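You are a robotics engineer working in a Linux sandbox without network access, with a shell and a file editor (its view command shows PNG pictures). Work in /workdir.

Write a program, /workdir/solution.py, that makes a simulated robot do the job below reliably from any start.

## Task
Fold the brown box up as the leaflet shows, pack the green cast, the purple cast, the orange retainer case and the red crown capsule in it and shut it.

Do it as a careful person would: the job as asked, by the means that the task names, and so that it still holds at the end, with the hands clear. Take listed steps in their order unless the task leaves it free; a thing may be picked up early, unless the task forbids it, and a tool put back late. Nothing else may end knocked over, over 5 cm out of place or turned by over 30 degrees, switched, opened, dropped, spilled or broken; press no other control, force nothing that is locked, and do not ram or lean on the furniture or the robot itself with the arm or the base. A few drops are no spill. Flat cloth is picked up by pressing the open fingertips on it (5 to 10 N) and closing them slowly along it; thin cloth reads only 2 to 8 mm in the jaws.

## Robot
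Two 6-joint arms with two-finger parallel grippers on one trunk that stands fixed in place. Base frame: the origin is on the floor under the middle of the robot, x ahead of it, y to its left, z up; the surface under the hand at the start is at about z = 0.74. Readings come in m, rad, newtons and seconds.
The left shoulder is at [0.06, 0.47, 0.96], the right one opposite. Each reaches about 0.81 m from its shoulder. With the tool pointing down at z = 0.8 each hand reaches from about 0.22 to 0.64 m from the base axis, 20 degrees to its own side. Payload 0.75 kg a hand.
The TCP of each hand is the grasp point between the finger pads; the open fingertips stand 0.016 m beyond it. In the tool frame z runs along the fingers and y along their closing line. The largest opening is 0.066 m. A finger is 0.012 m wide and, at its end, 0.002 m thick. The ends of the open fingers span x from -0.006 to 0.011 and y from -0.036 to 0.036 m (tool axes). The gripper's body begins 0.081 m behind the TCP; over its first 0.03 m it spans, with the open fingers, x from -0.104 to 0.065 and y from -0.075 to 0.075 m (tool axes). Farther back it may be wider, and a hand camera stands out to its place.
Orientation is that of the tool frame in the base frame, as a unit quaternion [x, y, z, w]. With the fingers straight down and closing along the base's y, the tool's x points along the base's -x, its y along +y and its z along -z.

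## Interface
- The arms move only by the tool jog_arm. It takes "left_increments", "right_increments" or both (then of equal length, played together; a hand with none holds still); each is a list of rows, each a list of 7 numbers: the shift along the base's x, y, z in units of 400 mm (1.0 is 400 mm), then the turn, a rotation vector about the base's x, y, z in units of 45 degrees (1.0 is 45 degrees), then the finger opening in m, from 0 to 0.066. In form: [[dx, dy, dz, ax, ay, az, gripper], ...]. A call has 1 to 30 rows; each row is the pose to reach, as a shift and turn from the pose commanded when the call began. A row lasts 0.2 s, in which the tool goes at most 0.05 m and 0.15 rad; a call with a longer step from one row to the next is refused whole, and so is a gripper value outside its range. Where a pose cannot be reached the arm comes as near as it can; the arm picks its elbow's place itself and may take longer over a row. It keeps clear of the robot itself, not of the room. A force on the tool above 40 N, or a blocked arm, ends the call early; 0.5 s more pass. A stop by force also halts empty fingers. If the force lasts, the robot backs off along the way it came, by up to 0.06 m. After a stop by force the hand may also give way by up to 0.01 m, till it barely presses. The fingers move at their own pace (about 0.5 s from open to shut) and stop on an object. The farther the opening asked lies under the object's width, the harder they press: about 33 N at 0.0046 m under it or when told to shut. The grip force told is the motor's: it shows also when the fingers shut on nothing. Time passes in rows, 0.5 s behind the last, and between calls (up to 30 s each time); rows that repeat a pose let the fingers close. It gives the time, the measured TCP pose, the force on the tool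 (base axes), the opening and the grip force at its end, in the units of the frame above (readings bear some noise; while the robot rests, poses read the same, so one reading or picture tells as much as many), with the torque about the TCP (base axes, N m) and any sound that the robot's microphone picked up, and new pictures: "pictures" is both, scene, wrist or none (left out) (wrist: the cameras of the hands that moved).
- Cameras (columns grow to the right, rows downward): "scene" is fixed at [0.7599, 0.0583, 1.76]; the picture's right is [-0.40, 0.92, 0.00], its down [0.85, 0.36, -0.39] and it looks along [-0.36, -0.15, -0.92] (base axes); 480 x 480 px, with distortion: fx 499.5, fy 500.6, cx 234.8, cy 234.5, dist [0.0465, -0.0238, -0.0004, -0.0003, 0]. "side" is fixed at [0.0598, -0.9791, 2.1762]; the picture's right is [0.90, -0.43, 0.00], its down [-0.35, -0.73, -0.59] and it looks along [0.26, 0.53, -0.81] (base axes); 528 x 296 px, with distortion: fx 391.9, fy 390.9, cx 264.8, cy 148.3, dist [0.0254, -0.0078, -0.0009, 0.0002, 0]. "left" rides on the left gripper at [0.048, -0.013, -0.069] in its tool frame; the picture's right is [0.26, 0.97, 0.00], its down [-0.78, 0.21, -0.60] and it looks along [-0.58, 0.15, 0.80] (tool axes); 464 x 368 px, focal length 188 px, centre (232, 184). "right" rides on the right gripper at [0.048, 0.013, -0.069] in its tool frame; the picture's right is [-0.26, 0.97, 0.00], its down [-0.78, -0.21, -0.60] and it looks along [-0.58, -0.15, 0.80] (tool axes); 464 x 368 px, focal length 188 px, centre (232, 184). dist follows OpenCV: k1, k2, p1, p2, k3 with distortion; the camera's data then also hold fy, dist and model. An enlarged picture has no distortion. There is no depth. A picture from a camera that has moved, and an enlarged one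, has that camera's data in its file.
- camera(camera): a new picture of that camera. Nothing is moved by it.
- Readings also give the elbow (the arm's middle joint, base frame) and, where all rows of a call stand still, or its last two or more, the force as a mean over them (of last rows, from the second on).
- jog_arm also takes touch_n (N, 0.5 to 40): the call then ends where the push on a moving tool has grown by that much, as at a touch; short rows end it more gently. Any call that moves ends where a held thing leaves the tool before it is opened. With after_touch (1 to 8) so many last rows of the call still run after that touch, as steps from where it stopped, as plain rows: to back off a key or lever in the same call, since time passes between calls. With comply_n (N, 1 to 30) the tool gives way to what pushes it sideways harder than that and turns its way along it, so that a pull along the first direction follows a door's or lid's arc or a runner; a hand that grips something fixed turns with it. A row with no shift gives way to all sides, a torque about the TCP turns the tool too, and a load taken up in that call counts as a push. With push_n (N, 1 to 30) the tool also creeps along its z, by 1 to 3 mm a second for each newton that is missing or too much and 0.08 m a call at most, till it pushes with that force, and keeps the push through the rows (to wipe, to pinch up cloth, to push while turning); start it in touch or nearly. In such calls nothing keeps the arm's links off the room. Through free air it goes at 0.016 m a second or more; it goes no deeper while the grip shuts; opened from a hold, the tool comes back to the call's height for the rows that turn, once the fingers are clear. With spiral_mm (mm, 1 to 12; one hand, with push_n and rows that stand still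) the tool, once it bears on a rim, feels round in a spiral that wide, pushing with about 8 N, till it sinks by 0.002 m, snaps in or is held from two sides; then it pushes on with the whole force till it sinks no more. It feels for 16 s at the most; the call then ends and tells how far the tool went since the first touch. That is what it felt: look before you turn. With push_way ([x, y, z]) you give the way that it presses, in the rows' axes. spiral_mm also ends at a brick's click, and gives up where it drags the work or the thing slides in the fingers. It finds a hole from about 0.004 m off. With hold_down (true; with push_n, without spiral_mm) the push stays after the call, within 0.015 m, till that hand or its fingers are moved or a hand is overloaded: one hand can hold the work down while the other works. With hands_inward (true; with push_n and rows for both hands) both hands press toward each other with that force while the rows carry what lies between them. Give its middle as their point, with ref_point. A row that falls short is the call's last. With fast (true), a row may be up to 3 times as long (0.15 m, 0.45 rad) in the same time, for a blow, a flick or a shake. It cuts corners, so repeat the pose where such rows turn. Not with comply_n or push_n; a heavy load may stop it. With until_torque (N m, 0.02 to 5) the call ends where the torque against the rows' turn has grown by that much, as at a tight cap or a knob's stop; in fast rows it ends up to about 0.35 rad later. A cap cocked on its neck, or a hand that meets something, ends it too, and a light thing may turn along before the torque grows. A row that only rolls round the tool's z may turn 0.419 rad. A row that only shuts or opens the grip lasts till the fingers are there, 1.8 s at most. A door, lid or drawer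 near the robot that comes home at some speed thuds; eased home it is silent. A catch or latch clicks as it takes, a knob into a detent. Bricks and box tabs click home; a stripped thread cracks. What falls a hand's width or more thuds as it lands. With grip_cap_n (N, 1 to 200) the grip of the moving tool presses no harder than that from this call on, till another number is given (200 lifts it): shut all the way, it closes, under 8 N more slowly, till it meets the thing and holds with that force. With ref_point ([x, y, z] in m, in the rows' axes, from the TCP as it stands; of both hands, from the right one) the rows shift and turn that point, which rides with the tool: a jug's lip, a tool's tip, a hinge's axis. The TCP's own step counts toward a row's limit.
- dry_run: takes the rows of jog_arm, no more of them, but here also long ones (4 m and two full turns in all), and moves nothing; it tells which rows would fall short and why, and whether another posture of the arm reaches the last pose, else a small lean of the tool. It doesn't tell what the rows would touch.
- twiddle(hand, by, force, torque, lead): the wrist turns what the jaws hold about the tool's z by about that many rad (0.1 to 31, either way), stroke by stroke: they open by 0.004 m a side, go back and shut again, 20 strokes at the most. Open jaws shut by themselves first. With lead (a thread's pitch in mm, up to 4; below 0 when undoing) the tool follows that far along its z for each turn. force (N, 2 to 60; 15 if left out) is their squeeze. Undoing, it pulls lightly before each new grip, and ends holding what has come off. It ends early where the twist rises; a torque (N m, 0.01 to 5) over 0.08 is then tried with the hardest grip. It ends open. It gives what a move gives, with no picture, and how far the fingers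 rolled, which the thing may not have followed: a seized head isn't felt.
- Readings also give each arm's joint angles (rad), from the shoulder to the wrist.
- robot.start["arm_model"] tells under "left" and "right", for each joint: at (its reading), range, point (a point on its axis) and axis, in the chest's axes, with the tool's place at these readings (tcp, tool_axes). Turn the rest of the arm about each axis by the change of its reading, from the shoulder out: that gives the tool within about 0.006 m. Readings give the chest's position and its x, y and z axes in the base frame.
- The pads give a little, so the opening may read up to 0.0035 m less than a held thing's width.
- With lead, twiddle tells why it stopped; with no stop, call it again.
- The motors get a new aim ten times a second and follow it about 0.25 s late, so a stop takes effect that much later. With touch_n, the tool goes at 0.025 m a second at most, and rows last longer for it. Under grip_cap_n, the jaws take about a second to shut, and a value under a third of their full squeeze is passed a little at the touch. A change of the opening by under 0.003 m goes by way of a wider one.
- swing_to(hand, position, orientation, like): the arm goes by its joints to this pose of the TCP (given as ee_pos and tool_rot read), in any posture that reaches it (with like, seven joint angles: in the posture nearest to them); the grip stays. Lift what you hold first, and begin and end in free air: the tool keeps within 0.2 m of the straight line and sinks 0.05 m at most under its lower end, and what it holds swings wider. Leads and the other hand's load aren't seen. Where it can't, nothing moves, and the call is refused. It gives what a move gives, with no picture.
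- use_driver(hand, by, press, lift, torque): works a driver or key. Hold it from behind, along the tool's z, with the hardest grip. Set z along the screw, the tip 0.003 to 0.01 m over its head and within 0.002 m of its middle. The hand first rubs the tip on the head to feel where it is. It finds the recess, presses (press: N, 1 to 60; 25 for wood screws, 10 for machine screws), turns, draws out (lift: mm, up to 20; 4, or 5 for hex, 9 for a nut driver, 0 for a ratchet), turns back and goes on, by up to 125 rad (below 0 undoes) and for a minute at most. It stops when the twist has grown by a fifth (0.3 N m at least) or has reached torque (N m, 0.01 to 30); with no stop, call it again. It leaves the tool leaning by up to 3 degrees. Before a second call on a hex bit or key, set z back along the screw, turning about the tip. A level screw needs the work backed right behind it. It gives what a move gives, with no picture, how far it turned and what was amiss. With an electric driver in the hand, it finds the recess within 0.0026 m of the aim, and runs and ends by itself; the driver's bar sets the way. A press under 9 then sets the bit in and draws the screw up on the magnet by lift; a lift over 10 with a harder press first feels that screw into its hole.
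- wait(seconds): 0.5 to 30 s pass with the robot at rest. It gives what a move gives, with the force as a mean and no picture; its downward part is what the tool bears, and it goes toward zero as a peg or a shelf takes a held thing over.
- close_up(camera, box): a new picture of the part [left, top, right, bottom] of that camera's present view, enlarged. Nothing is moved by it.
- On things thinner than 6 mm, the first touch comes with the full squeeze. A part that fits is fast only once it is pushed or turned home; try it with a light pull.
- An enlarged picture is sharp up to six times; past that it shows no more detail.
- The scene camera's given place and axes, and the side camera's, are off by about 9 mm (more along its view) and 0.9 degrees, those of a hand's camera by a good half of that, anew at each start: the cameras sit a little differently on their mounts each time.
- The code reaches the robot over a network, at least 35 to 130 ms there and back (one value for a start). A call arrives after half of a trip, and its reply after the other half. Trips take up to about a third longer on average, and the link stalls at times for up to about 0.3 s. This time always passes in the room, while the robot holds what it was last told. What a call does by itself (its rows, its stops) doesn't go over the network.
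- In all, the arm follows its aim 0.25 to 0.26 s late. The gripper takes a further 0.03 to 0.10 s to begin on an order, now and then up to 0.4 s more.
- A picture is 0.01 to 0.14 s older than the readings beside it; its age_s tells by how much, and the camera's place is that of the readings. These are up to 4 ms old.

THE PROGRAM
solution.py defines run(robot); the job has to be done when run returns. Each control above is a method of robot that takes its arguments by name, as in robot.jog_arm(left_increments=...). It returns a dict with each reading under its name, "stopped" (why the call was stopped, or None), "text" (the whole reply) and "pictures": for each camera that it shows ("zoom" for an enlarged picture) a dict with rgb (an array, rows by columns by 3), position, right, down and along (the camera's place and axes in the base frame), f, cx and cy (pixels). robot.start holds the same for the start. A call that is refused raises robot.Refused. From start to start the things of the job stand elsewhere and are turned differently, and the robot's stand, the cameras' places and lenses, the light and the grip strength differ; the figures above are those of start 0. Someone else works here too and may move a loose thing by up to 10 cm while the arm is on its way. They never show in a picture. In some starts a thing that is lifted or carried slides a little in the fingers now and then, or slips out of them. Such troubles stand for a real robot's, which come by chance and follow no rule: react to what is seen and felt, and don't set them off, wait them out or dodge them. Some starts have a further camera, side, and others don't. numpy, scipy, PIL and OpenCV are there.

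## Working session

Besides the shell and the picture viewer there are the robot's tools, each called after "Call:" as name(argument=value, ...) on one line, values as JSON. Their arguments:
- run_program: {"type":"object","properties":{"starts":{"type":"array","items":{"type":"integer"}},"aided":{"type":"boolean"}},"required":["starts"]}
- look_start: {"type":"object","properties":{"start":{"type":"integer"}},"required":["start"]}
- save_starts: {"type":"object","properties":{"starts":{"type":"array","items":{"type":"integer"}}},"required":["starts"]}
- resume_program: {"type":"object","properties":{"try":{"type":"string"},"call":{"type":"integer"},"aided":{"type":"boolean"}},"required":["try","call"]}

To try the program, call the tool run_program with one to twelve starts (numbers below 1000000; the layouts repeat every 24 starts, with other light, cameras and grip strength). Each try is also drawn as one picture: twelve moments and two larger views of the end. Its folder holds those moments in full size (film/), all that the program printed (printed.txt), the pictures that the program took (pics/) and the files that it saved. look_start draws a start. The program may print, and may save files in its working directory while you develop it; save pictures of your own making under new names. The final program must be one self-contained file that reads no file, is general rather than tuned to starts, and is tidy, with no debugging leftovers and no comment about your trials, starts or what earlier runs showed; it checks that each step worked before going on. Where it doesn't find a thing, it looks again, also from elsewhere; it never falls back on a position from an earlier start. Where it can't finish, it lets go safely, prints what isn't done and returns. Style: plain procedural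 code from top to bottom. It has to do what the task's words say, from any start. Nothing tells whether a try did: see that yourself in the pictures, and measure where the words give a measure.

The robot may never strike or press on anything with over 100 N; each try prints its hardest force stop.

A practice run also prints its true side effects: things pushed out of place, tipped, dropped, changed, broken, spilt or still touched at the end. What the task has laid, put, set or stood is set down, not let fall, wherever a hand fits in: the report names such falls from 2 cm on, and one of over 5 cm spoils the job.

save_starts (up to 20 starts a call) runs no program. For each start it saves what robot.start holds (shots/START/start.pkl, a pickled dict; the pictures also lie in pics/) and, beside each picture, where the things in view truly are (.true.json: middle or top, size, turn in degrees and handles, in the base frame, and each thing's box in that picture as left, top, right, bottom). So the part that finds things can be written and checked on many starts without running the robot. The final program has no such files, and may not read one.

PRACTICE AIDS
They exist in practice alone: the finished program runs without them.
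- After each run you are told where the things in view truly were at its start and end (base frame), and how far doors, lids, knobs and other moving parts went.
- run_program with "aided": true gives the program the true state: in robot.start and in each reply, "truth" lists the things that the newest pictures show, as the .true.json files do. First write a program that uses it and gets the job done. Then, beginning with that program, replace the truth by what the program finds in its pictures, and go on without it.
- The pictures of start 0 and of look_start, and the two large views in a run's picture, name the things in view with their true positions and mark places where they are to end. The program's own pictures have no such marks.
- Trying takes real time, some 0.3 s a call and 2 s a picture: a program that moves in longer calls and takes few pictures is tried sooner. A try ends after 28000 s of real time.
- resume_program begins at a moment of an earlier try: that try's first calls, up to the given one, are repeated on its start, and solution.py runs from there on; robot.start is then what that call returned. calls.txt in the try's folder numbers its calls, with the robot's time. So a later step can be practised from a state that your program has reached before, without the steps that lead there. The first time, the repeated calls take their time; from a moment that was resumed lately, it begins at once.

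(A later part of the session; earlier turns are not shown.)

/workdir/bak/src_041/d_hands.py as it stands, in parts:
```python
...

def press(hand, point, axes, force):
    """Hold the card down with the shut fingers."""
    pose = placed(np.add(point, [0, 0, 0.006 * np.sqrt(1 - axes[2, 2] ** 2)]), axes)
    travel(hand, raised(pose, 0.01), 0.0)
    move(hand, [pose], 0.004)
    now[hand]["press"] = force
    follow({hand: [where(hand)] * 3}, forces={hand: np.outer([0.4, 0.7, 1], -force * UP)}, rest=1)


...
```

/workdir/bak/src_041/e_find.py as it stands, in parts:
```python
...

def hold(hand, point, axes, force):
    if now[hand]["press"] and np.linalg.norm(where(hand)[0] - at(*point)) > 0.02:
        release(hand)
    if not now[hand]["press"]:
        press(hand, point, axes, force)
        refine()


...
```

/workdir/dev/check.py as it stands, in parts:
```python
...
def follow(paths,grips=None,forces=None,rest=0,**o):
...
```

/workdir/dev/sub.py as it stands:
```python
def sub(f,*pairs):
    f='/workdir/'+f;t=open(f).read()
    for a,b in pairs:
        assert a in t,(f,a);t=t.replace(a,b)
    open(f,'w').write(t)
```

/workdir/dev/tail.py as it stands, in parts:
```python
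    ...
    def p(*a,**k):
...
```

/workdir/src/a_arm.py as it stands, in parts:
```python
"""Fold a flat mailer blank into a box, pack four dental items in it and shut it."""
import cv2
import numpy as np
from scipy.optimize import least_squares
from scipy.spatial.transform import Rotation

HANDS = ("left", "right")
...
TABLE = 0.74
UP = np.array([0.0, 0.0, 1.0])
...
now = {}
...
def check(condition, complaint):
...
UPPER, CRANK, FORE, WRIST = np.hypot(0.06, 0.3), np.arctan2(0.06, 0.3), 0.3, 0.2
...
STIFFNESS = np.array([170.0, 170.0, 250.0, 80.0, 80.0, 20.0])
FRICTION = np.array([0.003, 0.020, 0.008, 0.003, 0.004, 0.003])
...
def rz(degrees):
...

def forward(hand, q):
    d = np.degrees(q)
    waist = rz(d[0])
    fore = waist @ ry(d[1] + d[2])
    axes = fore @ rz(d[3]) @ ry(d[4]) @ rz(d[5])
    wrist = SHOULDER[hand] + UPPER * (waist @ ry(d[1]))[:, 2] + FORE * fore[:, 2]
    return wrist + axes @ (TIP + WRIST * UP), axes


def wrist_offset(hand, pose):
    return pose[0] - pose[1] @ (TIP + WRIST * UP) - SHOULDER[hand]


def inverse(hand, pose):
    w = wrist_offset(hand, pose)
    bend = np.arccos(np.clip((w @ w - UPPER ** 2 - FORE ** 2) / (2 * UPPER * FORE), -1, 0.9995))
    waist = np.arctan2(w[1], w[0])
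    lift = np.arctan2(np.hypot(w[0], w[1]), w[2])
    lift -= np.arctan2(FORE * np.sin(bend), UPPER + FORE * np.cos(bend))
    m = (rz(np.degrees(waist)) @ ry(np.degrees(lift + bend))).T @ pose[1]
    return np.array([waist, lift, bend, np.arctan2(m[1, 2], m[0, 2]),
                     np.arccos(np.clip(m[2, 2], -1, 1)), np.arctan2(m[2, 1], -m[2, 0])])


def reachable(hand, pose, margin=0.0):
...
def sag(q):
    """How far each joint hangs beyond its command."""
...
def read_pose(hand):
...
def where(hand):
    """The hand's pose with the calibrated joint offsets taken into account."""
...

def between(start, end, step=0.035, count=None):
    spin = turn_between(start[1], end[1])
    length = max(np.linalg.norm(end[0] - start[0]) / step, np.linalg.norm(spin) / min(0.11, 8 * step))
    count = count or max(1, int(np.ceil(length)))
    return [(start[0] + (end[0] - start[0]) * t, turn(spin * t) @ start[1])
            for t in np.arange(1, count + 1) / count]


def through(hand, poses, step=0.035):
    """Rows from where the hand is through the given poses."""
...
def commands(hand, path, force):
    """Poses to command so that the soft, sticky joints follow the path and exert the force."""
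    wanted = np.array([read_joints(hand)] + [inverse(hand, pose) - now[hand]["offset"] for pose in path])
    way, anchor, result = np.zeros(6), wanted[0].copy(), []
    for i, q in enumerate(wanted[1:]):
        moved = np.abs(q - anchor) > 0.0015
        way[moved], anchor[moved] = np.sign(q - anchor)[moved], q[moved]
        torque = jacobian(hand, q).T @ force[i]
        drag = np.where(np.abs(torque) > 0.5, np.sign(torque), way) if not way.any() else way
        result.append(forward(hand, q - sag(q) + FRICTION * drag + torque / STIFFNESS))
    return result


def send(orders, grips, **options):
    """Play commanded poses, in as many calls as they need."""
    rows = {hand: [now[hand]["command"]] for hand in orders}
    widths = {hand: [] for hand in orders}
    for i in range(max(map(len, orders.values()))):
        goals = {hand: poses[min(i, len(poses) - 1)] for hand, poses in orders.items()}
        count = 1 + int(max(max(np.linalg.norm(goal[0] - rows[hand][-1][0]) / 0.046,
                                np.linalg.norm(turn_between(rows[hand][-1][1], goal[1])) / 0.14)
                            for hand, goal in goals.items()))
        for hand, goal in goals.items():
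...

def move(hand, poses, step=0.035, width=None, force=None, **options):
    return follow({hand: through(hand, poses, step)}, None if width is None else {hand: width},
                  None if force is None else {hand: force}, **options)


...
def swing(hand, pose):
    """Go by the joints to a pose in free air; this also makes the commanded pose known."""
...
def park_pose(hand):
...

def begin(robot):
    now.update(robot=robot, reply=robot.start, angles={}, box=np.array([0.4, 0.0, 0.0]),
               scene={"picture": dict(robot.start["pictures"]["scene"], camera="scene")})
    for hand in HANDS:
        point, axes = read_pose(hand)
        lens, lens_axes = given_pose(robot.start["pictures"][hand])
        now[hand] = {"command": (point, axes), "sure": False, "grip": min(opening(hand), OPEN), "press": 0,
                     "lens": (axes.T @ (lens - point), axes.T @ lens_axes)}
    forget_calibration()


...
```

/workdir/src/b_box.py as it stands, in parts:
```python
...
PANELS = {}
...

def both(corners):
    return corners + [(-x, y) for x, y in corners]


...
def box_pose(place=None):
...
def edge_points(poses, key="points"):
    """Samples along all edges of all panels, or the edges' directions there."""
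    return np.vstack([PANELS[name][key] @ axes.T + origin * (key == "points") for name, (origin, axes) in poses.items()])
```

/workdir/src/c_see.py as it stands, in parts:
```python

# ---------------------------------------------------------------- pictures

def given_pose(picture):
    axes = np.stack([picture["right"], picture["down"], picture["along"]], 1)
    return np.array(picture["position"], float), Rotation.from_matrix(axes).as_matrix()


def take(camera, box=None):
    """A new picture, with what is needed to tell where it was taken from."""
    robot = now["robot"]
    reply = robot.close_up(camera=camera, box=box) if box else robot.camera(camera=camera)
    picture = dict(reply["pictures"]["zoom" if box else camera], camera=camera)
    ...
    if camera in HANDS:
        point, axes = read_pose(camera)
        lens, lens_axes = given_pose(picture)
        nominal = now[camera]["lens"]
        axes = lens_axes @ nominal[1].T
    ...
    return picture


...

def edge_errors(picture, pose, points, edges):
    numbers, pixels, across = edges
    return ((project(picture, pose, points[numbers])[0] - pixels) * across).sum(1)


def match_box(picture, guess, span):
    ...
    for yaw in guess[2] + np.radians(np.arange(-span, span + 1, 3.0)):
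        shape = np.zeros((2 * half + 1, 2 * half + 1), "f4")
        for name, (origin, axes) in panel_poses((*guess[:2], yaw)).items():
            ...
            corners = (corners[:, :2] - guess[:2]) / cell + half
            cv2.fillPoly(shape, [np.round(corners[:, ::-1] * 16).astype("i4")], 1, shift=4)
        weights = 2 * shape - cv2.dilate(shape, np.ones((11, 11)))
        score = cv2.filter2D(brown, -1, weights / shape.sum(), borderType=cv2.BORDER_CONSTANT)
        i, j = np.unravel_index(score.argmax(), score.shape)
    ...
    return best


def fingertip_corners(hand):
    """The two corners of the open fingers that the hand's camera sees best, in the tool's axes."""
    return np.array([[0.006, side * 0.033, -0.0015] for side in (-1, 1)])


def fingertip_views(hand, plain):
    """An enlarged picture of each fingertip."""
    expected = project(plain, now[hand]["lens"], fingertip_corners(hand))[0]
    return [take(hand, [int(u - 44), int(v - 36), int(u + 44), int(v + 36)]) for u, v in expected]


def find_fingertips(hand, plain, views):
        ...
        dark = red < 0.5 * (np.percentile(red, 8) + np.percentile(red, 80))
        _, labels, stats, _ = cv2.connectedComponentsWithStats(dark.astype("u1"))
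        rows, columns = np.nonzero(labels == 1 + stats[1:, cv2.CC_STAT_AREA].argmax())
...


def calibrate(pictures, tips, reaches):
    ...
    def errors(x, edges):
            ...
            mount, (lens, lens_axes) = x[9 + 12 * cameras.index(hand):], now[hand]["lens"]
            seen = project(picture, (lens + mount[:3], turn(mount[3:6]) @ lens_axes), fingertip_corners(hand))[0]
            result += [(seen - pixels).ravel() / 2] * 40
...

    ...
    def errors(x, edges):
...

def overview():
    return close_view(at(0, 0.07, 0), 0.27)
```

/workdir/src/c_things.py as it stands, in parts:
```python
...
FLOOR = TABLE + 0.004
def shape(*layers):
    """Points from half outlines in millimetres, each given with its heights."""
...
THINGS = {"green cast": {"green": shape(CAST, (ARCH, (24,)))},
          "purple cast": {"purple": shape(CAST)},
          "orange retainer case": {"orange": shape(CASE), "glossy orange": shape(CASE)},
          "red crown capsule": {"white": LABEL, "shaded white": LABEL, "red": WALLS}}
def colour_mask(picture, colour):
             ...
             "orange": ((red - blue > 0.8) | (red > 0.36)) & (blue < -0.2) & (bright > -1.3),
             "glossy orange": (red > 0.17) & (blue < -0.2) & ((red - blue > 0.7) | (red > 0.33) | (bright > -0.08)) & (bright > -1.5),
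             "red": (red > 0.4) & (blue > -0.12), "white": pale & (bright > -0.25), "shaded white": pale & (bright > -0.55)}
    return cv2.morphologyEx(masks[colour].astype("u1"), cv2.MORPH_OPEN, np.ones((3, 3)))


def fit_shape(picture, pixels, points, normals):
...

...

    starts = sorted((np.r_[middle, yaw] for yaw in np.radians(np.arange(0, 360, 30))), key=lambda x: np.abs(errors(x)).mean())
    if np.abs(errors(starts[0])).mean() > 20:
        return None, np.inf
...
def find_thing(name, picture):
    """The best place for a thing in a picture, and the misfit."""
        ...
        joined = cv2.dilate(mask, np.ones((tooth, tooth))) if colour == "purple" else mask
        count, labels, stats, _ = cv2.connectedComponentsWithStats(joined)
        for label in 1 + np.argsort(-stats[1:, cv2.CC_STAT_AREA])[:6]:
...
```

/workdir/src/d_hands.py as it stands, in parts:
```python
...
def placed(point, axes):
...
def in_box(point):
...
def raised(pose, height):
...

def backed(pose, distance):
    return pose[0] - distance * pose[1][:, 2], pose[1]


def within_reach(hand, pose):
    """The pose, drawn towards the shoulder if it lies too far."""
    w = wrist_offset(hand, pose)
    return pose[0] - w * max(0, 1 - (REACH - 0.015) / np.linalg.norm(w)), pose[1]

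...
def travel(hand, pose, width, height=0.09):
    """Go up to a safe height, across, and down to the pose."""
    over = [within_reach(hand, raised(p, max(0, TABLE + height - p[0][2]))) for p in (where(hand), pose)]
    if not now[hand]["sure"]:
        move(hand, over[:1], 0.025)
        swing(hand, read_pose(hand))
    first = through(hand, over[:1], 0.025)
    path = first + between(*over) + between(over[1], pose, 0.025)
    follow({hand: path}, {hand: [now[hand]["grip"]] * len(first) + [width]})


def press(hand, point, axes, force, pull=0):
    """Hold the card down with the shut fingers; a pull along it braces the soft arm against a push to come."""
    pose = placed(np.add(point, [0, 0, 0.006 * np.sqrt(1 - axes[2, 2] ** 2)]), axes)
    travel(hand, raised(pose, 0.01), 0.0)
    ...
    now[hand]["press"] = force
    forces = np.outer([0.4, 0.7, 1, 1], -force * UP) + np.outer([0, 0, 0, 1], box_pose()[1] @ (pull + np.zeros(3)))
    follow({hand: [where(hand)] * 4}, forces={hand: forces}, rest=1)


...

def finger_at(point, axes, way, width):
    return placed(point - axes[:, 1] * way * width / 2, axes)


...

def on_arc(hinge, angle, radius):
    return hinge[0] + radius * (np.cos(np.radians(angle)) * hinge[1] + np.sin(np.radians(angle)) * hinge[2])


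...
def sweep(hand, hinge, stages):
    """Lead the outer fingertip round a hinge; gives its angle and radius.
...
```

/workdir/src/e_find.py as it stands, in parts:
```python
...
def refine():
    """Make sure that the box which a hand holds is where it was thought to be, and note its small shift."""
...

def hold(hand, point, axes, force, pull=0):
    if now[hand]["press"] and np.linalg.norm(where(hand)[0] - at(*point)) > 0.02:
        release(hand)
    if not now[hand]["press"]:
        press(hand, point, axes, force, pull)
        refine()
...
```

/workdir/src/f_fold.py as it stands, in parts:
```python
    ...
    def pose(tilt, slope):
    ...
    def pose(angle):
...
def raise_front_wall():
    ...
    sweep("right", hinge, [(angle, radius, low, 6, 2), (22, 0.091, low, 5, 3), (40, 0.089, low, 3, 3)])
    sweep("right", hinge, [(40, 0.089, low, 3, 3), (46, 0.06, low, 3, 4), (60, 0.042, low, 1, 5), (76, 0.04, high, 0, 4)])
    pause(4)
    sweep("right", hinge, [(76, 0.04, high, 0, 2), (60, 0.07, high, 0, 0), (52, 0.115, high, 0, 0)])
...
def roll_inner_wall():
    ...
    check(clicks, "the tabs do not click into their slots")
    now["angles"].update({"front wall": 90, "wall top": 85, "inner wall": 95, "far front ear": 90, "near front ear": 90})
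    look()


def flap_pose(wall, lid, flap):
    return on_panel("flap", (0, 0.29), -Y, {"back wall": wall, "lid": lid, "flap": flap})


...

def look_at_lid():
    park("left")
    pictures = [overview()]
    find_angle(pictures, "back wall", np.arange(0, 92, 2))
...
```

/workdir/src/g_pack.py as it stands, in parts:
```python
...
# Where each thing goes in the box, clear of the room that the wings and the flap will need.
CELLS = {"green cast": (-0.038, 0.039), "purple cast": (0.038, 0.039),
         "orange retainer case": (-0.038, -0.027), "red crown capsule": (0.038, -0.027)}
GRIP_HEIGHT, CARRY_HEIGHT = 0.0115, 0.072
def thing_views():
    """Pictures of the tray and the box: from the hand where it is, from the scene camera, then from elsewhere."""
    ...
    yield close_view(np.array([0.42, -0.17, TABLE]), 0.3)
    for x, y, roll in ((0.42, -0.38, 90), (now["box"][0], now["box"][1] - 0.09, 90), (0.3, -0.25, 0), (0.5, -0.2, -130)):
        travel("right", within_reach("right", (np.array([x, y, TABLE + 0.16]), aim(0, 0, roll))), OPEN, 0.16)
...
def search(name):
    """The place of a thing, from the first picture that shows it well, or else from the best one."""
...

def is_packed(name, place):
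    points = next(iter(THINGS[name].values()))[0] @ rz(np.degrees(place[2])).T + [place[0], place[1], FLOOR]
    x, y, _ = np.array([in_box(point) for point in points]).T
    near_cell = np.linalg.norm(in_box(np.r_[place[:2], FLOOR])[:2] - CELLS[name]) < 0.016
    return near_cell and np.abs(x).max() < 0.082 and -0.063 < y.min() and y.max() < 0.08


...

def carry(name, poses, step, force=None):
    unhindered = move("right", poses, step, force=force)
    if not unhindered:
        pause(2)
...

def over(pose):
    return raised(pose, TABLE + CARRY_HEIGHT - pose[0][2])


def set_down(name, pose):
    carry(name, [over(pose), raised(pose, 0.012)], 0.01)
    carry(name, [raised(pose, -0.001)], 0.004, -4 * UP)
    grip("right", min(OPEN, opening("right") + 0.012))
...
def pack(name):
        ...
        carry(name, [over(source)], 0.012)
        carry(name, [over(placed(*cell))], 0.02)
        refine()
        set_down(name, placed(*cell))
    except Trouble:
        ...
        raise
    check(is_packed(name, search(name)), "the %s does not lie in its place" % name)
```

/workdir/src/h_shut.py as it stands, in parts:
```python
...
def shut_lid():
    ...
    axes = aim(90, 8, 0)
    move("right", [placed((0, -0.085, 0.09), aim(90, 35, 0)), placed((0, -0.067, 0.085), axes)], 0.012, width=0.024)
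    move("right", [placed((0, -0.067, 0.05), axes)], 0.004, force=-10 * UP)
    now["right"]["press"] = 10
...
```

View /workdir/start0/pics/000_scene.png

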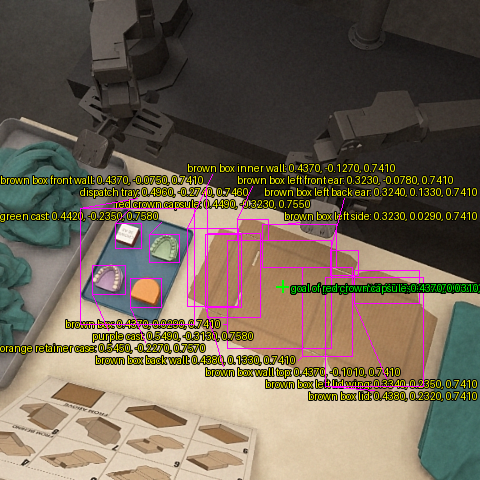

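```bash
cd /workdir && PYTHONPATH=dev python3 - <<'E'
from sub import sub
sub('src/d_hands.py',
('''    first = through(hand, over[:1], 0.025)
    path = first + between(*over) + between(over[1], pose, 0.025)
    follow({hand: path}, {hand: [now[hand]["grip"]] * len(first) + [width]})
''','''    first, across = through(hand, over[:1], 0.025), between(*over)
    if not all(reachable(hand, row) for row in across):
        # The wrist has to go the long way round.
        halfway = within_reach(hand, ((over[0][0] + over[1][0]) / 2, park_pose(hand)[1]))
        across = between(over[0], halfway) + between(halfway, over[1])
    path = first + across + between(over[1], pose, 0.025)
    follow({hand: path}, {hand: [now[hand]["grip"]] * len(first) + [width]})
'''),
('''def press(hand, point, axes, force, pull=0):
    """Hold the card down with the shut fingers; a pull along it braces the soft arm against a push to come."""
''','''def press(hand, point, axes, force):
    """Hold the card down with the shut fingers."""
'''),
('''    forces = np.outer([0.4, 0.7, 1, 1], -force * UP) + np.outer([0, 0, 0, 1], box_pose()[1] @ (pull + np.zeros(3)))
    follow({hand: [where(hand)] * 4}, forces={hand: forces}, rest=1)
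''','''    follow({hand: [where(hand)] * 4}, forces={hand: np.outer([0.4, 0.7, 1, 1], -force * UP)}, rest=1)
'''))
sub('src/e_find.py',
('def hold(hand, point, axes, force, pull=0):\n','def hold(hand, point, axes, force):\n    """Press on the box at this point, unless the hand already does."""\n'),
('press(hand, point, axes, force, pull)','press(hand, point, axes, force)'))
sub('src/c_see.py',('''        point, axes = read_pose(camera)
        lens, lens_axes = given_pose(picture)
        nominal''','''        lens, lens_axes = given_pose(picture)
        nominal'''))
sub('src/h_shut.py',('placed((0, -0.067, 0.085), axes)','placed((0, -0.064, 0.085), axes)'),('placed((0, -0.067, 0.05), axes)','placed((0, -0.064, 0.05), axes)'))
E
grep -n "pull" src/*.py; ls *.png tmp/*leaf* 2>/dev/null; grep -h "pressed" runs/048_*/log.txt; grep -h "set_down" runs/048_*/log.txt
```

```text
src/d_hands.py:91:    for pull in (5, 7, 9, 11):
src/d_hands.py:95:            forces[hand] = pull * ways / (np.linalg.norm(ways, axis=1, keepdims=True) + 1e-4) - 11 * UP
tmp/leaf.png
   pressed tip[ -5.2 -85.   47.6] w24.8 F[-5 -5 26] [ -5.2 -72.7  49.1] d(4 -12 -1.3) gre@[-36  24  17] y-92 t0 pur@[41 30 17] y-89 t0 ora@[-37 -34  23] y-93 t16 red@[ 38 -38  14] y-92 t0 wt=94 bw=89 flap=90 iw=85 fw=91 lid=90 nbe=90 fbe=90 nfe=91 ffe=91
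   pressed tip[ -3.6 -81.1  48.7] w24.4 F[-6 -6 24] [ -3.5 -69.   50.3] d(0 -9 -1.0) gre@[-38  25  17] y-93 t0 pur@[38 27 17] y-90 t0 ora@[-38 -37  16] y-94 t0 red@[ 39 -37  14] y-93 t0 wt=94 flap=88 bw=88 iw=85 fw=91 lid=91 nbe=89 nfe=91 ffe=91 fbe=89
   pressed tip[ -5.9 -84.3  45.9] w24.7 F[-7 -6 22] [ -5.8 -72.   47.4] d(3 -2 -0.4) gre@[-35  36  17] y-96 t0 pur@[39 35 17] y-90 t0 ora@[-37 -31  16] y-94 t0 red@[ 40 -27  14] y-94 t0 flap=90 bw=89 fw=90 lid=91 fbe=90 nbe=90
   pressed tip[ -4.3 -83.3  47.5] w24.5 F[-3 -5 25] [ -4.2 -71.1  49. ] d(3 -6 -0.7) gre@[-34  30  17] y-96 t0 pur@[40 36 17] y-91 t0 ora@[-35 -27  23] y-96 t17 red@[ 41 -30  14] y-95 t0 wt=94 bw=88 flap=89 iw=85 fw=91 lid=91 nbe=89 ffe=91 fbe=89 nfe=91
   pressed tip[ -3.  -82.9  46.9] w24.6 F[-4 -5 24] [ -2.9 -70.7  48.5] d(-2 -7 -0.9) pur@[36 30 17] y-92 t0 ora@[-40 -32  23] y-94 t15 red@[ 36 -31  14] y-94 t0 flap=88 bw=87 fw=90 lid=92 fbe=89 nbe=89
   pressed tip[ -5.6 -85.5  39.1] w24.1 F[-3 -4 16] [ -5.6 -73.6  40.5] d(5 -1 0.4) gre@[-34  37  17] y-94 t0 pur@[42 39 17] y-90 t0 ora@[-33 -26  16] y-93 t0 red@[ 41 -25  14] y-92 t0 flap=85 bw=88 lid=94 fbe=89 nbe=89
   pressed tip[ -3.8 -83.3  47.8] w24.6 F[-4 -6 25] [ -3.8 -71.1  49.3] d(-2 -4 -0.7) gre@[-41  29  17] y-96 t0 pur@[34 30 17] y-92 t0 ora@[-42 -32  16] y-93 t0 red@[ 36 -35  14] y-94 t0 flap=87 bw=87 fw=91 lid=92 fbe=89 nbe=89
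   pressed tip[ -5.3 -83.4  46.3] w24.9 F[-5 -6 24] [ -5.3 -71.1  47.8] d(-12 -1 -0.1) gre@[-50  35  17] y88 t0 pur@[24 36 17] y87 t0 ora@[-50 -28  16] y87 t0 red@[ 26 -27  14] y87 t0 flap=90 bw=89 fw=91 lid=90 nfe=90 fbe=90 nbe=90
   pressed tip[ -3.6 -85.4  38.9] w24.5 F[-1 -3 14] [ -3.6 -73.2  40.3] d(-1 -3 -0.3) gre@[-40  32  17] y-94 t0 pur@[35 33 17] y-89 t0 ora@[-40 -34  16] y-93 t0 red@[ 36 -31  14] y-92 t0 flap=85 bw=88 lid=95 fbe=89 nbe=89
   pressed tip[ -4.3 -85.9  38.1] w24.3 F[ 0 -3 14] [ -4.3 -73.8  39.5] d(1 1 0.3) gre@[-37  34  17] y-93 t0 pur@[39 35 17] y-88 t0 ora@[-37 -31  16] y-92 t0 red@[ 38 -28  14] y-92 t0 wt=84 flap=83 bw=87 lid=95 fbe=89 nbe=89
   pressed tip[ -4.8 -85.5  38.6] w23.8 F[-1 -3 14] [ -4.7 -73.7  40. ] d(-3 -2 0.3) gre@[-43  30  17] y-96 t0 pur@[34 31 17] y-92 t0 ora@[-42 -32  16] y-94 t0 red@[ 35 -30  14] y-93 t0 flap=84 bw=87 lid=95 fbe=89 nbe=89
   set_down green cast   d(1 1 0.8) gre@[-39  34  17] y-92 t0
   set_down purple cast   d(7 -3 0.2) pur@[43 40 17] y-88 t0
   set_down orange retainer case   d(7 -3 0.2) ora@[-33 -26  23] y-92 t16
   set_down red crown capsule   d(7 -4 0.2) red@[ 41 -28  14] y-91 t0
   set_down green cast   d(-2 -0 0.6) gre@[-41  33  17] y-93 t0
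   set_down purple cast   d(0 -3 -0.0) pur@[38 34 17] y-89 t0
   set_down orange retainer case   d(-1 -4 -0.0) ora@[-40 -32  16] y-93 t0
   set_down red crown capsule   d(-0 -4 -0.9) red@[ 38 -31  14] y-92 t0
   set_down green cast   d(4 -0 -0.6) gre@[-34  37  17] y-96 t0
   set_down purple cast   d(6 -2 -0.6) pur@[41 34 17] y-89 t0
   set_down orange retainer case   d(5 -3 -0.4) ora@[-35 -32  16] y-93 t0
   set_down red crown capsule   d(6 -4 -0.3) red@[ 43 -28  14] y-94 t0
   set_down green cast   d(2 3 0.2) gre@[-38  36  17] y-96 t0
   set_down purple cast   d(4 1 -0.0) pur@[40 43 17] y-90 t0
   set_down orange retainer case   d(4 0 0.1) ora@[-32 -21  23] y-94 t17
   set_down red crown capsule   d(4 0 0.2) red@[ 43 -24  14] y-93 t0
   set_down green cast   d(-4 -6 -0.9) gre@[-42  28  17] y-96 t0
   set_down purple cast   d(-1 -7 -1.2) pur@[36 30 17] y-92 t0
   set_down orange retainer case   d(-1 -8 -1.0) ora@[-38 -33  23] y-94 t15
   set_down red crown capsule   d(-1 -8 -1.2) red@[ 36 -32  14] y-94 t0
   set_down green cast   d(5 1 0.4) gre@[-34  38  17] y-94 t0
   set_down purple cast   d(6 -1 0.4) pur@[44 38 17] y-91 t0
   set_down orange retainer case   d(6 -2 0.3) ora@[-32 -27  16] y-93 t0
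   set_down red crown capsule   d(6 -2 0.4) red@[ 42 -26  14] y-92 t0
   set_down green cast   d(-2 -2 -0.5) gre@[-41  31  17] y-96 t0
   set_down purple cast   d(-1 -3 -1.0) pur@[36 31 17] y-91 t0
   set_down orange retainer case   d(-0 -4 -0.9) ora@[-40 -31  16] y-93 t0
   set_down red crown capsule   d(-1 -4 -1.1) red@[ 37 -35  14] y-94 t0
   set_down green cast   d(-13 0 0.6) gre@[-52  35  17] y88 t0
   set_down purple cast   d(-11 -1 0.1) pur@[25 36 17] y87 t0
   set_down orange retainer case   d(-11 -1 0.2) ora@[-49 -29  16] y88 t0
   set_down red crown capsule   d(-11 -2 0.0) red@[ 26 -28  14] y87 t0
   set_down green cast   d(-1 0 0.6) gre@[-40  35  17] y-93 t0
   set_down purple cast   d(-0 -0 0.6) pur@[36 36 17] y-89 t0
   set_down orange retainer case   d(-1 1 0.6) ora@[-39 -30  16] y-92 t0
   set_down red crown capsule   d(-1 1 0.6) red@[ 37 -27  14] y-91 t0
   set_down green cast   d(-5 4 0.7) gre@[-44  38  17] y-95 t0
   set_down purple cast   d(-5 4 0.6) pur@[32 42 17] y-92 t0
   set_down green cast   d(3 4 0.5) gre@[-37  37  17] y-93 t0
   set_down purple cast   d(3 3 0.4) pur@[39 39 17] y-88 t0
   set_down orange retainer case   d(2 3 0.4) ora@[-36 -28  16] y-92 t0
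   set_down red crown capsule   d(2 3 0.4) red@[ 39 -25  14] y-92 t0
   set_down green cast   d(-1 1 0.4) gre@[-41  32  17] y-95 t0
   set_down purple cast   d(-0 -1 0.2) pur@[35 32 17] y-92 t0
   set_down purple cast   d(-0 -1 0.1) pur@[38 35 17] y-91 t0
   set_down purple cast   d(-0 -1 0.1) pur@[37 33 17] y-92 t0
   set_down orange retainer case   d(-0 -1 0.2) ora@[-41 -32  16] y-93 t0
   set_down red crown capsule   d(-1 -1 0.1) red@[ 36 -28  14] y-93 t0
```

View /workdir/tmp/leaf.png

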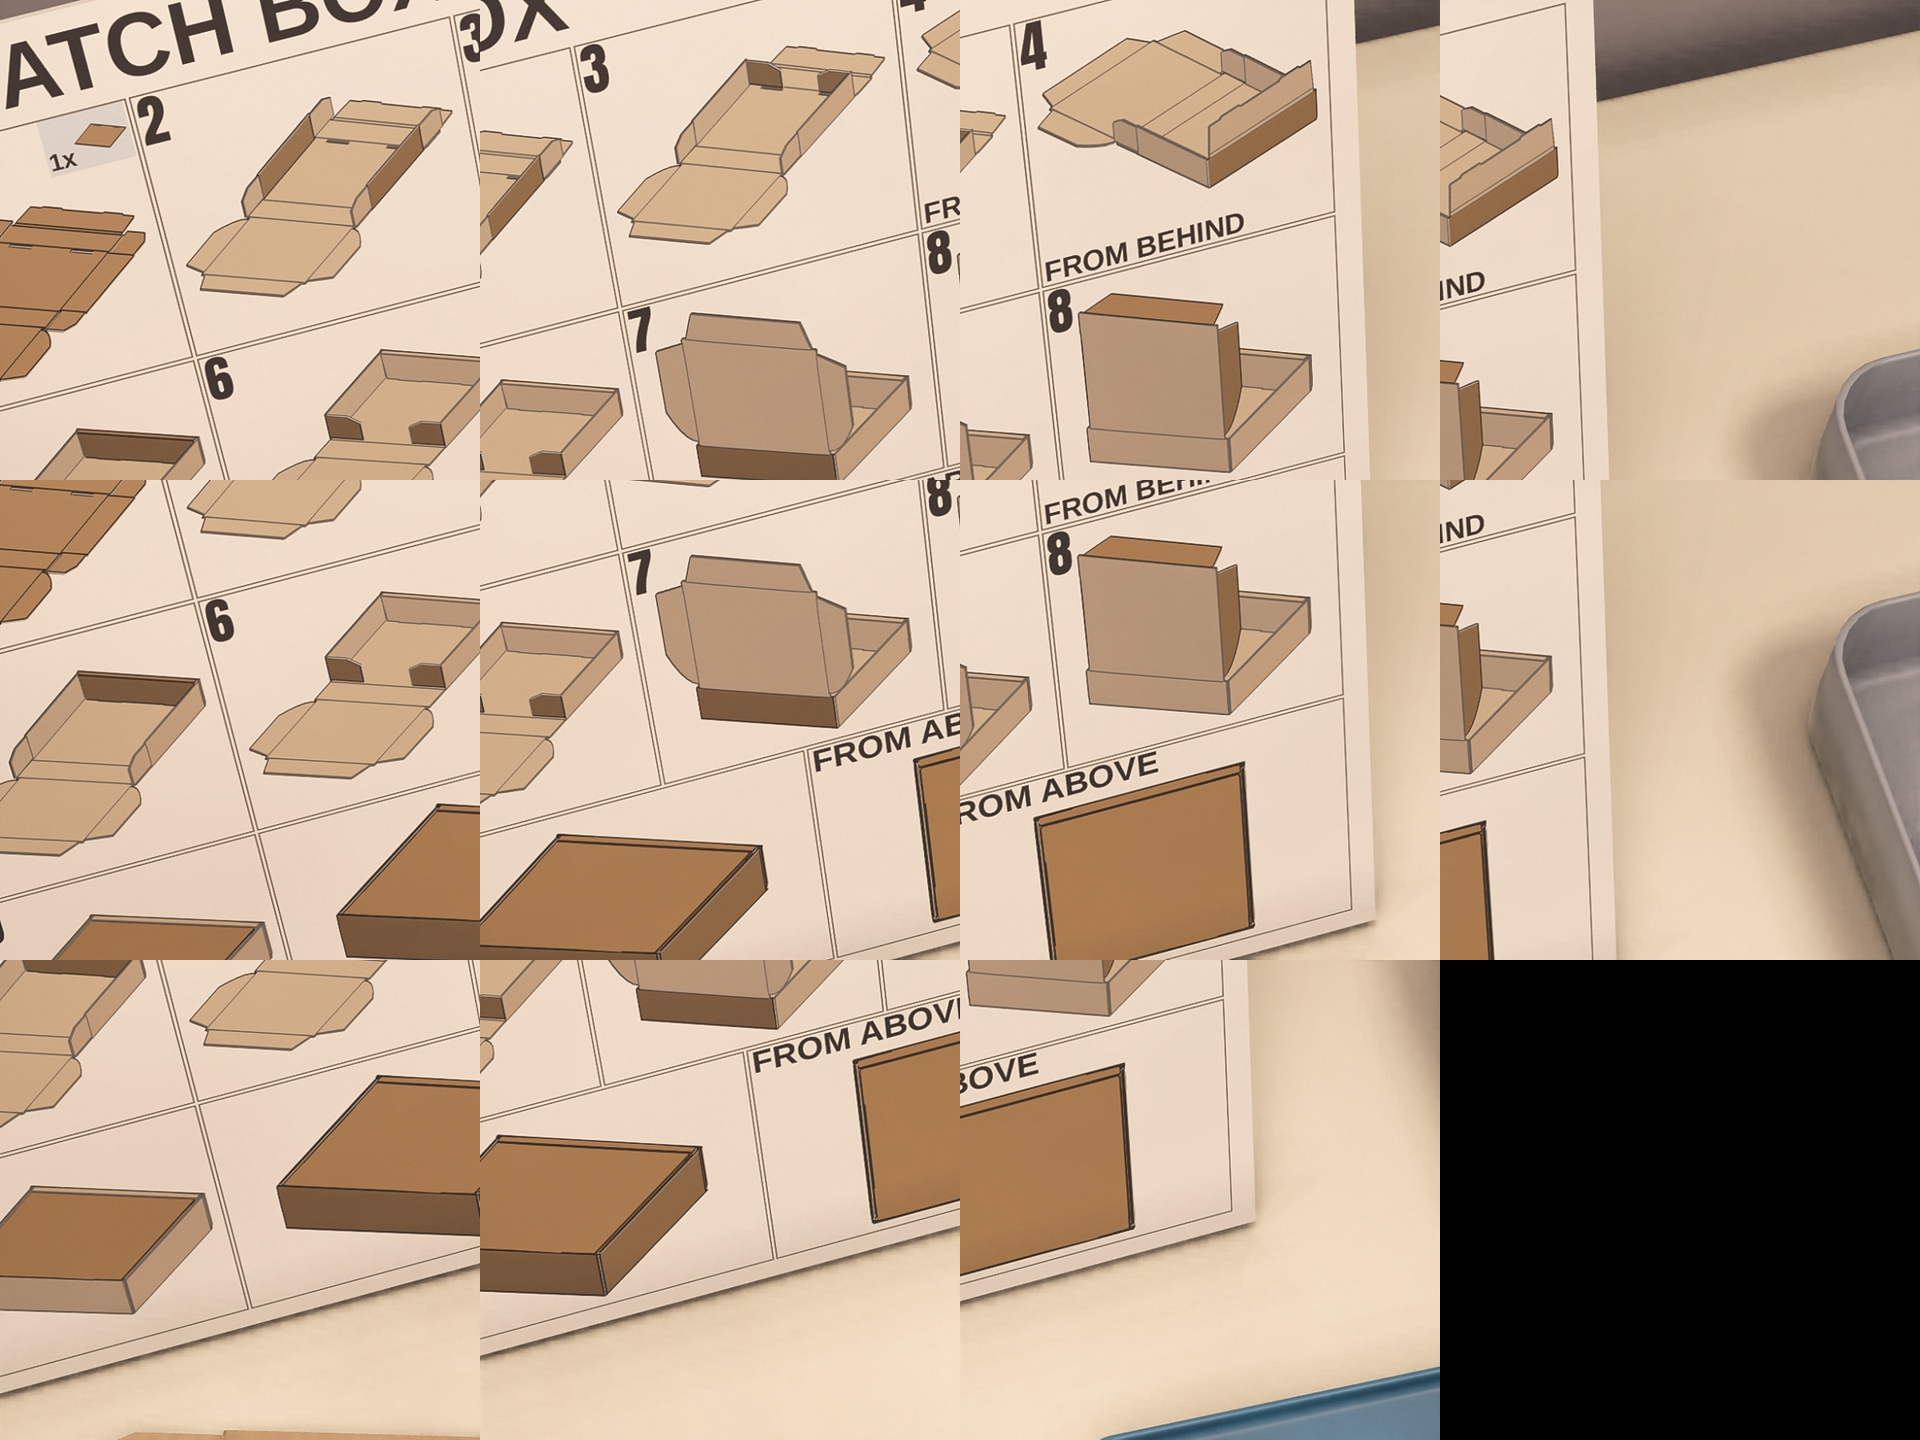

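```bash
cd /workdir && PYTHONPATH=dev python3 - <<'E'
from sub import sub
sub('src/g_pack.py',
('''CELLS = {"green cast": (-0.038, 0.039), "purple cast": (0.038, 0.039),
         "orange retainer case": (-0.038, -0.027), "red crown capsule": (0.038, -0.027)}''',
'''CELLS = {"green cast": (-0.038, 0.042), "purple cast": (0.038, 0.042),
         "orange retainer case": (-0.038, -0.031), "red crown capsule": (0.038, -0.029)}'''),
('''def is_packed(name, place):
    points = next(iter(THINGS[name].values()))[0] @ rz(np.degrees(place[2])).T + [place[0], place[1], FLOOR]
    x, y, _ = np.array([in_box(point) for point in points]).T
    near_cell = np.linalg.norm(in_box(np.r_[place[:2], FLOOR])[:2] - CELLS[name]) < 0.016
    return near_cell and np.abs(x).max() < 0.082 and -0.063 < y.min() and y.max() < 0.08
''','''def is_packed(name, picture):
    """Whether the picture shows the thing in its cell, and out of the way of the wings and the flap."""
    place, misfit = find_thing(name, picture)
    if misfit > 0.003:
        return False
    points = next(iter(THINGS[name].values()))[0] @ rz(np.degrees(place[2])).T + [place[0], place[1], FLOOR]
    x, y, _ = np.array([in_box(point) for point in points]).T
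    near_cell = np.linalg.norm(in_box(np.r_[place[:2], FLOOR])[:2] - CELLS[name]) < 0.016
    return near_cell and np.abs(x).max() < 0.082 and -0.068 < y.min() and y.max() < 0.084
'''),
('''        carry(name, [over(placed(*cell))], 0.02)
        refine()
''','''        carry(name, [over(placed(*cell))], 0.02)
        confirm()
'''),
('''    check(is_packed(name, search(name)), "the %s does not lie in its place" % name)''',
'''    check(any(is_packed(name, picture) for picture in thing_views()), "the %s does not lie in its place" % name)'''))
sub('src/e_find.py',
('''def hold(hand, point, axes, force):''','''def confirm():
    """Make sure that the box has not been moved; for a tiny shift, the look without a hand in the way counts."""
    before = now["box"].copy()
    refine()
    if (np.abs(now["box"] - before) < [0.005, 0.005, 0.03]).all():
        now["box"] = before


def hold(hand, point, axes, force):'''))
E
grep -n "^  *sweep\|catch_edge\|Trying\|check_pinch\|## \|=>" runs/048_start24/log.txt | head -24;  grep -n "^  *sweep\|catch_edge\|Trying\|check_pinch\|## \|=>" runs/048_start31/log.txt | head -14; cat runs/048_start24/calls.txt | head -70 | cut -c1-150
```

```text
1:## find the blank
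3:  => True d(5 -0 0.0)
5:## crease the sides
9:   catch_edge left (9.5 226.7) w65.9 
11:   sweep left (43 214.9) w43.0 d(6 -2 0.3) tilt2
12:Trying to crease the sides: the left hand has no hold of the card.
15:   catch_edge left (-67.5 225.2) w65.9 
17:   sweep left (41 219.2) w57.4 d(27 -13 0.5) tilt41 fs=41 ns=5 bw=13 fw=5
18:   check_pinch left  w3.0 d(26 -12 0.5) tilt40 ns=30
19:   check_pinch left  w2.1 d(11 -5 -0.5) tilt21 fs=21 ns=75 bw=4 lid=4
21:  => True d(5 1 -0.4)
23:## fold up the far side
25:   sweep right (139 36.3) w65.9 d(5 1 -0.5) ffe=-12 fs=141 fbe=-12
26:   sweep right (143 36.3) w65.9 d(4 1 -0.5) ffe=-24 fs=146 fbe=-24
27:   sweep right (145 36.3) w65.9 d(4 1 -0.5) ffe=-30 fbe=-30
29:   sweep right (68 59.0) w65.6 d(4 1 -0.5) ffe=-13 fs=86 fbe=-13
32:  => True d(6 0 0.1)
34:## fold up the near side
36:   sweep left (142 37.5) w65.9 d(6 -1 0.1) nbe=-19 ns=144 nfe=-19
37:   sweep left (146 37.5) w65.9 d(6 -1 0.1) nbe=-34 ns=149 nfe=-34
39:   sweep left (69 61.0) w65.9 d(7 -2 -0.9) nbe=-20 ns=88 nfe=-20
42:  => True d(6 0 -0.4)
44:## turn in the far front ear
48:   check_pinch right  w2.1 d(6 1 -0.0) fs=92
1:## find the blank
3:  => True d(6 1 0.3)
5:## crease the sides
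9:   catch_edge left (-165.0 226.8) w65.9 
11:   sweep left (40 219.9) w43.5 d(29 -13 -0.3) tilt37 fs=37 ns=9 bw=11 fw=4
12:Trying to crease the sides: the left hand has no hold of the card.
17:   catch_edge left (64.4 219.6) w65.9 
19:   sweep left (46 197.5) w2.9 d(28 -13 0.3) tilt44 fs=44 ns=31 bw=14 fw=6
20:   check_pinch left  w2.1 d(25 -11 0.3) tilt40 fs=40 ns=35 bw=11
21:   check_pinch left  w1.9 d(10 -3 0.3) tilt23 fs=23 ns=73 bw=6 lid=3
23:  => True d(6 1 -0.5)
25:## fold up the far side
27:   sweep right (139 35.2) w65.9 d(6 1 -0.5) ffe=-15 fs=142 fbe=-15
28:   sweep right (143 35.3) w65.9 d(6 1 -0.5) ffe=-27 fs=146 fbe=-27
1 2.3 s swing_to
2 3.9 s swing_to
3 4.0 s camera
4 5.0 s close_up
5 8.4 s jog_arm
6 8.4 s camera
7 8.5 s close_up
8 8.6 s close_up
9 10.5 s jog_arm
10 10.6 s camera
11 10.7 s close_up
12 10.7 s close_up
13 12.3 s jog_arm
14 12.3 s camera
15 12.4 s close_up
16 12.4 s close_up
17 15.2 s jog_arm
18 15.3 s camera
19 18.7 s jog_arm
20 18.7 s camera
21 24.9 s jog_arm
22 25.0 s camera
23 30.7 s jog_arm
24 33.5 s jog_arm
25 33.5 s camera
26 33.5 s close_up
27 33.6 s close_up
28 35.6 s jog_arm
29 35.6 s camera
30 35.7 s close_up
31 35.7 s close_up
32 37.3 s jog_arm
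33 37.3 s camera
34 37.4 s close_up
35 37.5 s close_up
36 40.2 s jog_arm
37 40.3 s camera
38 43.6 s jog_arm
39 43.7 s camera
40 49.9 s jog_arm
41 49.9 s camera
42 55.5 s jog_arm
43 55.6 s close_up
44 62.4 s close_up
45 63.5 s wait
46 67.4 s jog_arm
47 68.8 s jog_arm
48 70.4 s jog_arm
49 74.0 s jog_arm
50 75.1 s jog_arm
51 76.7 s jog_arm
52 79.5 s jog_arm
53 80.4 s jog_arm
54 81.4 s jog_arm
55 82.3 s jog_arm
56 83.3 s jog_arm
57 85.1 s jog_arm
58 86.8 s jog_arm
59 90.2 s jog_arm
60 94.0 s jog_arm
61 94.0 s camera
62 94.3 s close_up
63 94.7 s close_up
64 98.6 s jog_arm
65 100.0 s jog_arm
66 101.5 s jog_arm
67 105.1 s jog_arm
68 106.3 s jog_arm
69 107.8 s jog_arm
70 109.5 s jog_arm
```

```bash
cd /workdir && cat src/*.py > tmp/final.py && awk 'length>120{print FILENAME": "FNR": "length}' src/*.py; python3 -m pyflakes tmp/final.py 2>&1 | head; python3 - <<'E'
import ast,re
src=open('/workdir/tmp/final.py').read();t=ast.parse(src)
names=[n.name for n in t.body if isinstance(n,(ast.FunctionDef,ast.ClassDef))]+[x.id for n in t.body if isinstance(n,ast.Assign) for tg in n.targets for x in ast.walk(tg) if isinstance(x,ast.Name)]
for n in names:
    c=len(re.findall(r'\b'+n+r'\b',src))
    if c<2: print('unused',n)
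top=set(names)
for f in ast.walk(t):
    if isinstance(f,ast.FunctionDef):
        st={x.id for x in ast.walk(f) if isinstance(x,ast.Name) and isinstance(x.ctx,ast.Store)}|{a.arg for a in f.args.args}
        ld={x.id for x in ast.walk(f) if isinstance(x,ast.Name) and isinstance(x.ctx,ast.Load)}
        u=st-ld-{'_'}
        if u: print(f.name,'unused',u)
        s=st&top
        if s: print(f.name,'shadows',s)
print([f.name for f in t.body if isinstance(f,ast.FunctionDef) and not ast.get_docstring(f)])
E
```

```text
src/b_box.py: 92: 121
src/c_things.py: 41: 134
src/c_things.py: 42: 124
src/c_things.py: 64: 126
src/f_fold.py: 89: 122
src/f_fold.py: 116: 121
src/g_pack.py: 16: 121
python3.13: No module named pyflakes
inverse shadows {'bend'}
commands shadows {'drag'}
match_box shadows {'shape'}
fingertip_corners unused {'hand'}
calibrate shadows {'spread'}
track shadows {'spread'}
find_thing unused {'count'}
travel shadows {'over'}
['check', 'rx', 'ry', 'rz', 'turn', 'turn_between', 'forward', 'wrist_offset', 'inverse', 'reachable', 'jacobian', 'read_pose', 'read_joints', 'between', 'move', 'opening', 'pause', 'park_pose', 'begin', 'forget_calibration', 'both', 'box_pose', 'given_pose', 'colours_at', 'redness', 'edge_errors', 'overview', 'placed', 'in_box', 'raised', 'backed', 'finger_at', 'on_arc', 'check_pinch', 'flap_pose', 'look_at_lid', 'carry', 'over', 'set_down', 'run']
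```

```bash
cd /workdir && PYTHONPATH=dev python3 - <<'E'
from sub import sub
sub('src/a_arm.py',
('''"""Fold a flat mailer blank into a box, pack four dental items in it and shut it."""
''','''"""Fold a flat mailer blank into a box, pack four dental items in it and shut it.

A model of the box's panels is fitted to the pictures; the same fit calibrates the arms and the cameras.
Each fold is made with one hand while the other holds the box, and is bent past its angle, as card springs back.
"""
'''),
('''def forward(hand, q):
''','''def forward(hand, q):
    """The pose at the angles of the six joints that are used: waist, shoulder, elbow and the wrist's three."""
'''),
('''def wrist_offset(hand, pose):
''','''def wrist_offset(hand, pose):
    """The way from the shoulder to the middle of the wrist."""
'''),
('''    w = wrist_offset(hand, pose)
    bend = np.arccos(''','''    """The joint angles for a pose."""
    w = wrist_offset(hand, pose)
    elbow = np.arccos('''),
('FORE * np.sin(bend), UPPER + FORE * np.cos(bend))','FORE * np.sin(elbow), UPPER + FORE * np.cos(elbow))'),
('np.degrees(lift + bend)','np.degrees(lift + elbow)'),
('[waist, lift, bend, ','[waist, lift, elbow, '),
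('''        drag = np.where(np.abs(torque) > 0.5, np.sign(torque), way) if not way.any() else way
        result.append(forward(hand, q - sag(q) + FRICTION * drag + torque / STIFFNESS))''',
'''        sense = way if way.any() else np.sign(torque) * (np.abs(torque) > 0.5)
        result.append(forward(hand, q - sag(q) + FRICTION * sense + torque / STIFFNESS))'''),
('''def between(start, end, step=0.035, count=None):
''','''def between(start, end, step=0.035, count=None):
    """Evenly spaced poses after start, up to and with end."""
'''),
('''    """Play commanded poses, in as many calls as they need."""''','''    """Play commanded poses, in as many calls as they need; tells whether they ran to their end."""'''),
('''def move(hand, poses, step=0.035, width=None, force=None, **options):
''','''def move(hand, poses, step=0.035, width=None, force=None, **options):
    """Move one hand in straight lines through the poses."""
'''),
('''def begin(robot):
''','''def begin(robot):
    """Note the state of the robot at the start."""
'''),
)
sub('src/b_box.py',
('''def both(corners):
''','''def both(corners):
    """The corners with their mirror images."""
'''),
('''    return np.vstack([PANELS[name][key] @ axes.T + origin * (key == "points") for name, (origin, axes) in poses.items()])''',
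'''    return np.vstack([PANELS[name][key] @ axes.T + origin * (key == "points")
                      for name, (origin, axes) in poses.items()])'''))
sub('src/c_see.py',
('''def fingertip_corners(hand):
    """The two corners of the open fingers that the hand's camera sees best, in the tool's axes."""
    return np.array([[0.006, side * 0.033, -0.0015] for side in (-1, 1)])


''',''),
('''# ---------------------------------------------------------------- pictures

''','''# ---------------------------------------------------------------- pictures

# The two corners of the open fingers that a hand's camera sees best, in the tool's axes.
FINGER_CORNERS = np.array([[0.006, -0.033, -0.0015], [0.006, 0.033, -0.0015]])


'''),
('now[hand]["lens"], fingertip_corners(hand))','now[hand]["lens"], FINGER_CORNERS)'),
('lens_axes), fingertip_corners(hand))','lens_axes), FINGER_CORNERS)'),
('''def edge_errors(picture, pose, points, edges):
''','''def edge_errors(picture, pose, points, edges):
    """How many pixels the model's edge samples lie outside the edges that were found."""
'''),
('''def overview():
''','''def overview():
    """An enlarged picture of the whole box from the scene camera."""
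'''),
('''        shape = np.zeros((2 * half''','''        shadow = np.zeros((2 * half'''),
('cv2.fillPoly(shape,','cv2.fillPoly(shadow,'),
('weights = 2 * shape - cv2.dilate(shape,','weights = 2 * shadow - cv2.dilate(shadow,'),
('weights / shape.sum()','weights / shadow.sum()'),
)
import re
s=open('src/c_see.py').read();s=re.sub(r'\bspread\b','leeway',s);open('src/c_see.py','w').write(s)
sub('src/c_things.py',
('''             "glossy orange": (red > 0.17) & (blue < -0.2) & ((red - blue > 0.7) | (red > 0.33) | (bright > -0.08)) & (bright > -1.5),
             "red": (red > 0.4) & (blue > -0.12), "white": pale & (bright > -0.25), "shaded white": pale & (bright > -0.55)}''',
'''             "glossy orange": (((red - blue > 0.7) | (red > 0.33) | (bright > -0.08))
                               & (red > 0.17) & (blue < -0.2) & (bright > -1.5)),
             "red": (red > 0.4) & (blue > -0.12),
             "white": pale & (bright > -0.25),
             "shaded white": pale & (bright > -0.55)}'''),
('''    starts = sorted((np.r_[middle, yaw] for yaw in np.radians(np.arange(0, 360, 30))), key=lambda x: np.abs(errors(x)).mean())
    if np.abs(errors(starts[0])).mean() > 20:''','''    starts = [np.r_[middle, yaw] for yaw in np.radians(np.arange(0, 360, 30))]
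    if min(np.abs(errors(x)).mean() for x in starts) > 20:'''),
('count, labels, stats, _ =','_, labels, stats, _ ='))
sub('src/d_hands.py',
('''def backed(pose, distance):
''','''def backed(pose, distance):
    """The pose, drawn back along the fingers."""
'''),
('''def finger_at(point, axes, way, width):
''','''def finger_at(point, axes, way, width):
    """The pose that puts that fingertip at the point."""
'''),
('''def on_arc(hinge, angle, radius):
''','''def on_arc(hinge, angle, radius):
    """The point at this angle and radius about a hinge."""
'''),
('''    over = [within_reach(hand, raised(p, max(0, TABLE + height - p[0][2]))) for p in (where(hand), pose)]
    if not now[hand]["sure"]:
        move(hand, over[:1], 0.025)
        swing(hand, read_pose(hand))
    first, across = through(hand, over[:1], 0.025), between(*over)
''','''    start, end = (within_reach(hand, raised(p, max(0, TABLE + height - p[0][2]))) for p in (where(hand), pose))
    if not now[hand]["sure"]:
        move(hand, [start], 0.025)
        swing(hand, read_pose(hand))
    first, across = through(hand, [start], 0.025), between(start, end)
'''),
('((over[0][0] + over[1][0]) / 2,','((start[0] + end[0]) / 2,'),
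('between(over[0], halfway) + between(halfway, over[1])','between(start, halfway) + between(halfway, end)'),
('between(over[1], pose, 0.025)','between(end, pose, 0.025)'))
sub('src/f_fold.py',
('''    sweep("right", hinge, [(40, 0.089, low, 3, 3), (46, 0.06, low, 3, 4), (60, 0.042, low, 1, 5), (76, 0.04, high, 0, 4)])''',
'''    sweep("right", hinge, [(40, 0.089, low, 3, 3), (46, 0.06, low, 3, 4), (60, 0.042, low, 1, 5),
                           (76, 0.04, high, 0, 4)])'''),
('''    now["angles"].update({"front wall": 90, "wall top": 85, "inner wall": 95, "far front ear": 90, "near front ear": 90})''',
'''    now["angles"].update({"front wall": 90, "wall top": 85, "inner wall": 95,
                          "far front ear": 90, "near front ear": 90})'''),
('''def flap_pose(wall, lid, flap):
''','''def flap_pose(wall, lid, flap):
    """The pose of a hand that pinches the flap, at these angles of the back wall, the lid and the flap."""
'''),
('''def look_at_lid():
''','''def look_at_lid():
    """Measure how far the back wall has sprung back with the lid."""
'''))
sub('src/g_pack.py',
('''    for x, y, roll in ((0.42, -0.38, 90), (now["box"][0], now["box"][1] - 0.09, 90), (0.3, -0.25, 0), (0.5, -0.2, -130)):''',
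'''    over_box = now["box"][0], now["box"][1] - 0.09, 90
    for x, y, roll in ((0.42, -0.38, 90), over_box, (0.3, -0.25, 0), (0.5, -0.2, -130)):'''),
('''def carry(name, poses, step, force=None):
''','''def carry(name, poses, step, force=None):
    """Move with a thing in the right hand, and make sure that it is still there."""
'''),
('''def over(pose):
''','''def over(pose):
    """The pose at the height at which a thing clears the walls."""
'''),
('''def set_down(name, pose):
''','''def set_down(name, pose):
    """Lower the thing until it bears on the ground, let go and draw back."""
'''))
E
cat src/*.py > tmp/final.py && awk 'length>120{print FILENAME": "FNR": "length}' src/*.py; python3 -m py_compile tmp/final.py; sed -n 1,12p src/c_see.py; ./mk.sh tmp/e.py; python3 dev/reach.py 6 2>&1 | tail -12
```

```text
# ---------------------------------------------------------------- pictures

# The two corners of the open fingers that a hand's camera sees best, in the tool's axes.
FINGER_CORNERS = np.array([[0.006, -0.033, -0.0015], [0.006, 0.033, -0.0015]])


def given_pose(picture):
    axes = np.stack([picture["right"], picture["down"], picture["along"]], 1)
    return np.array(picture["position"], float), Rotation.from_matrix(axes).as_matrix()
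```

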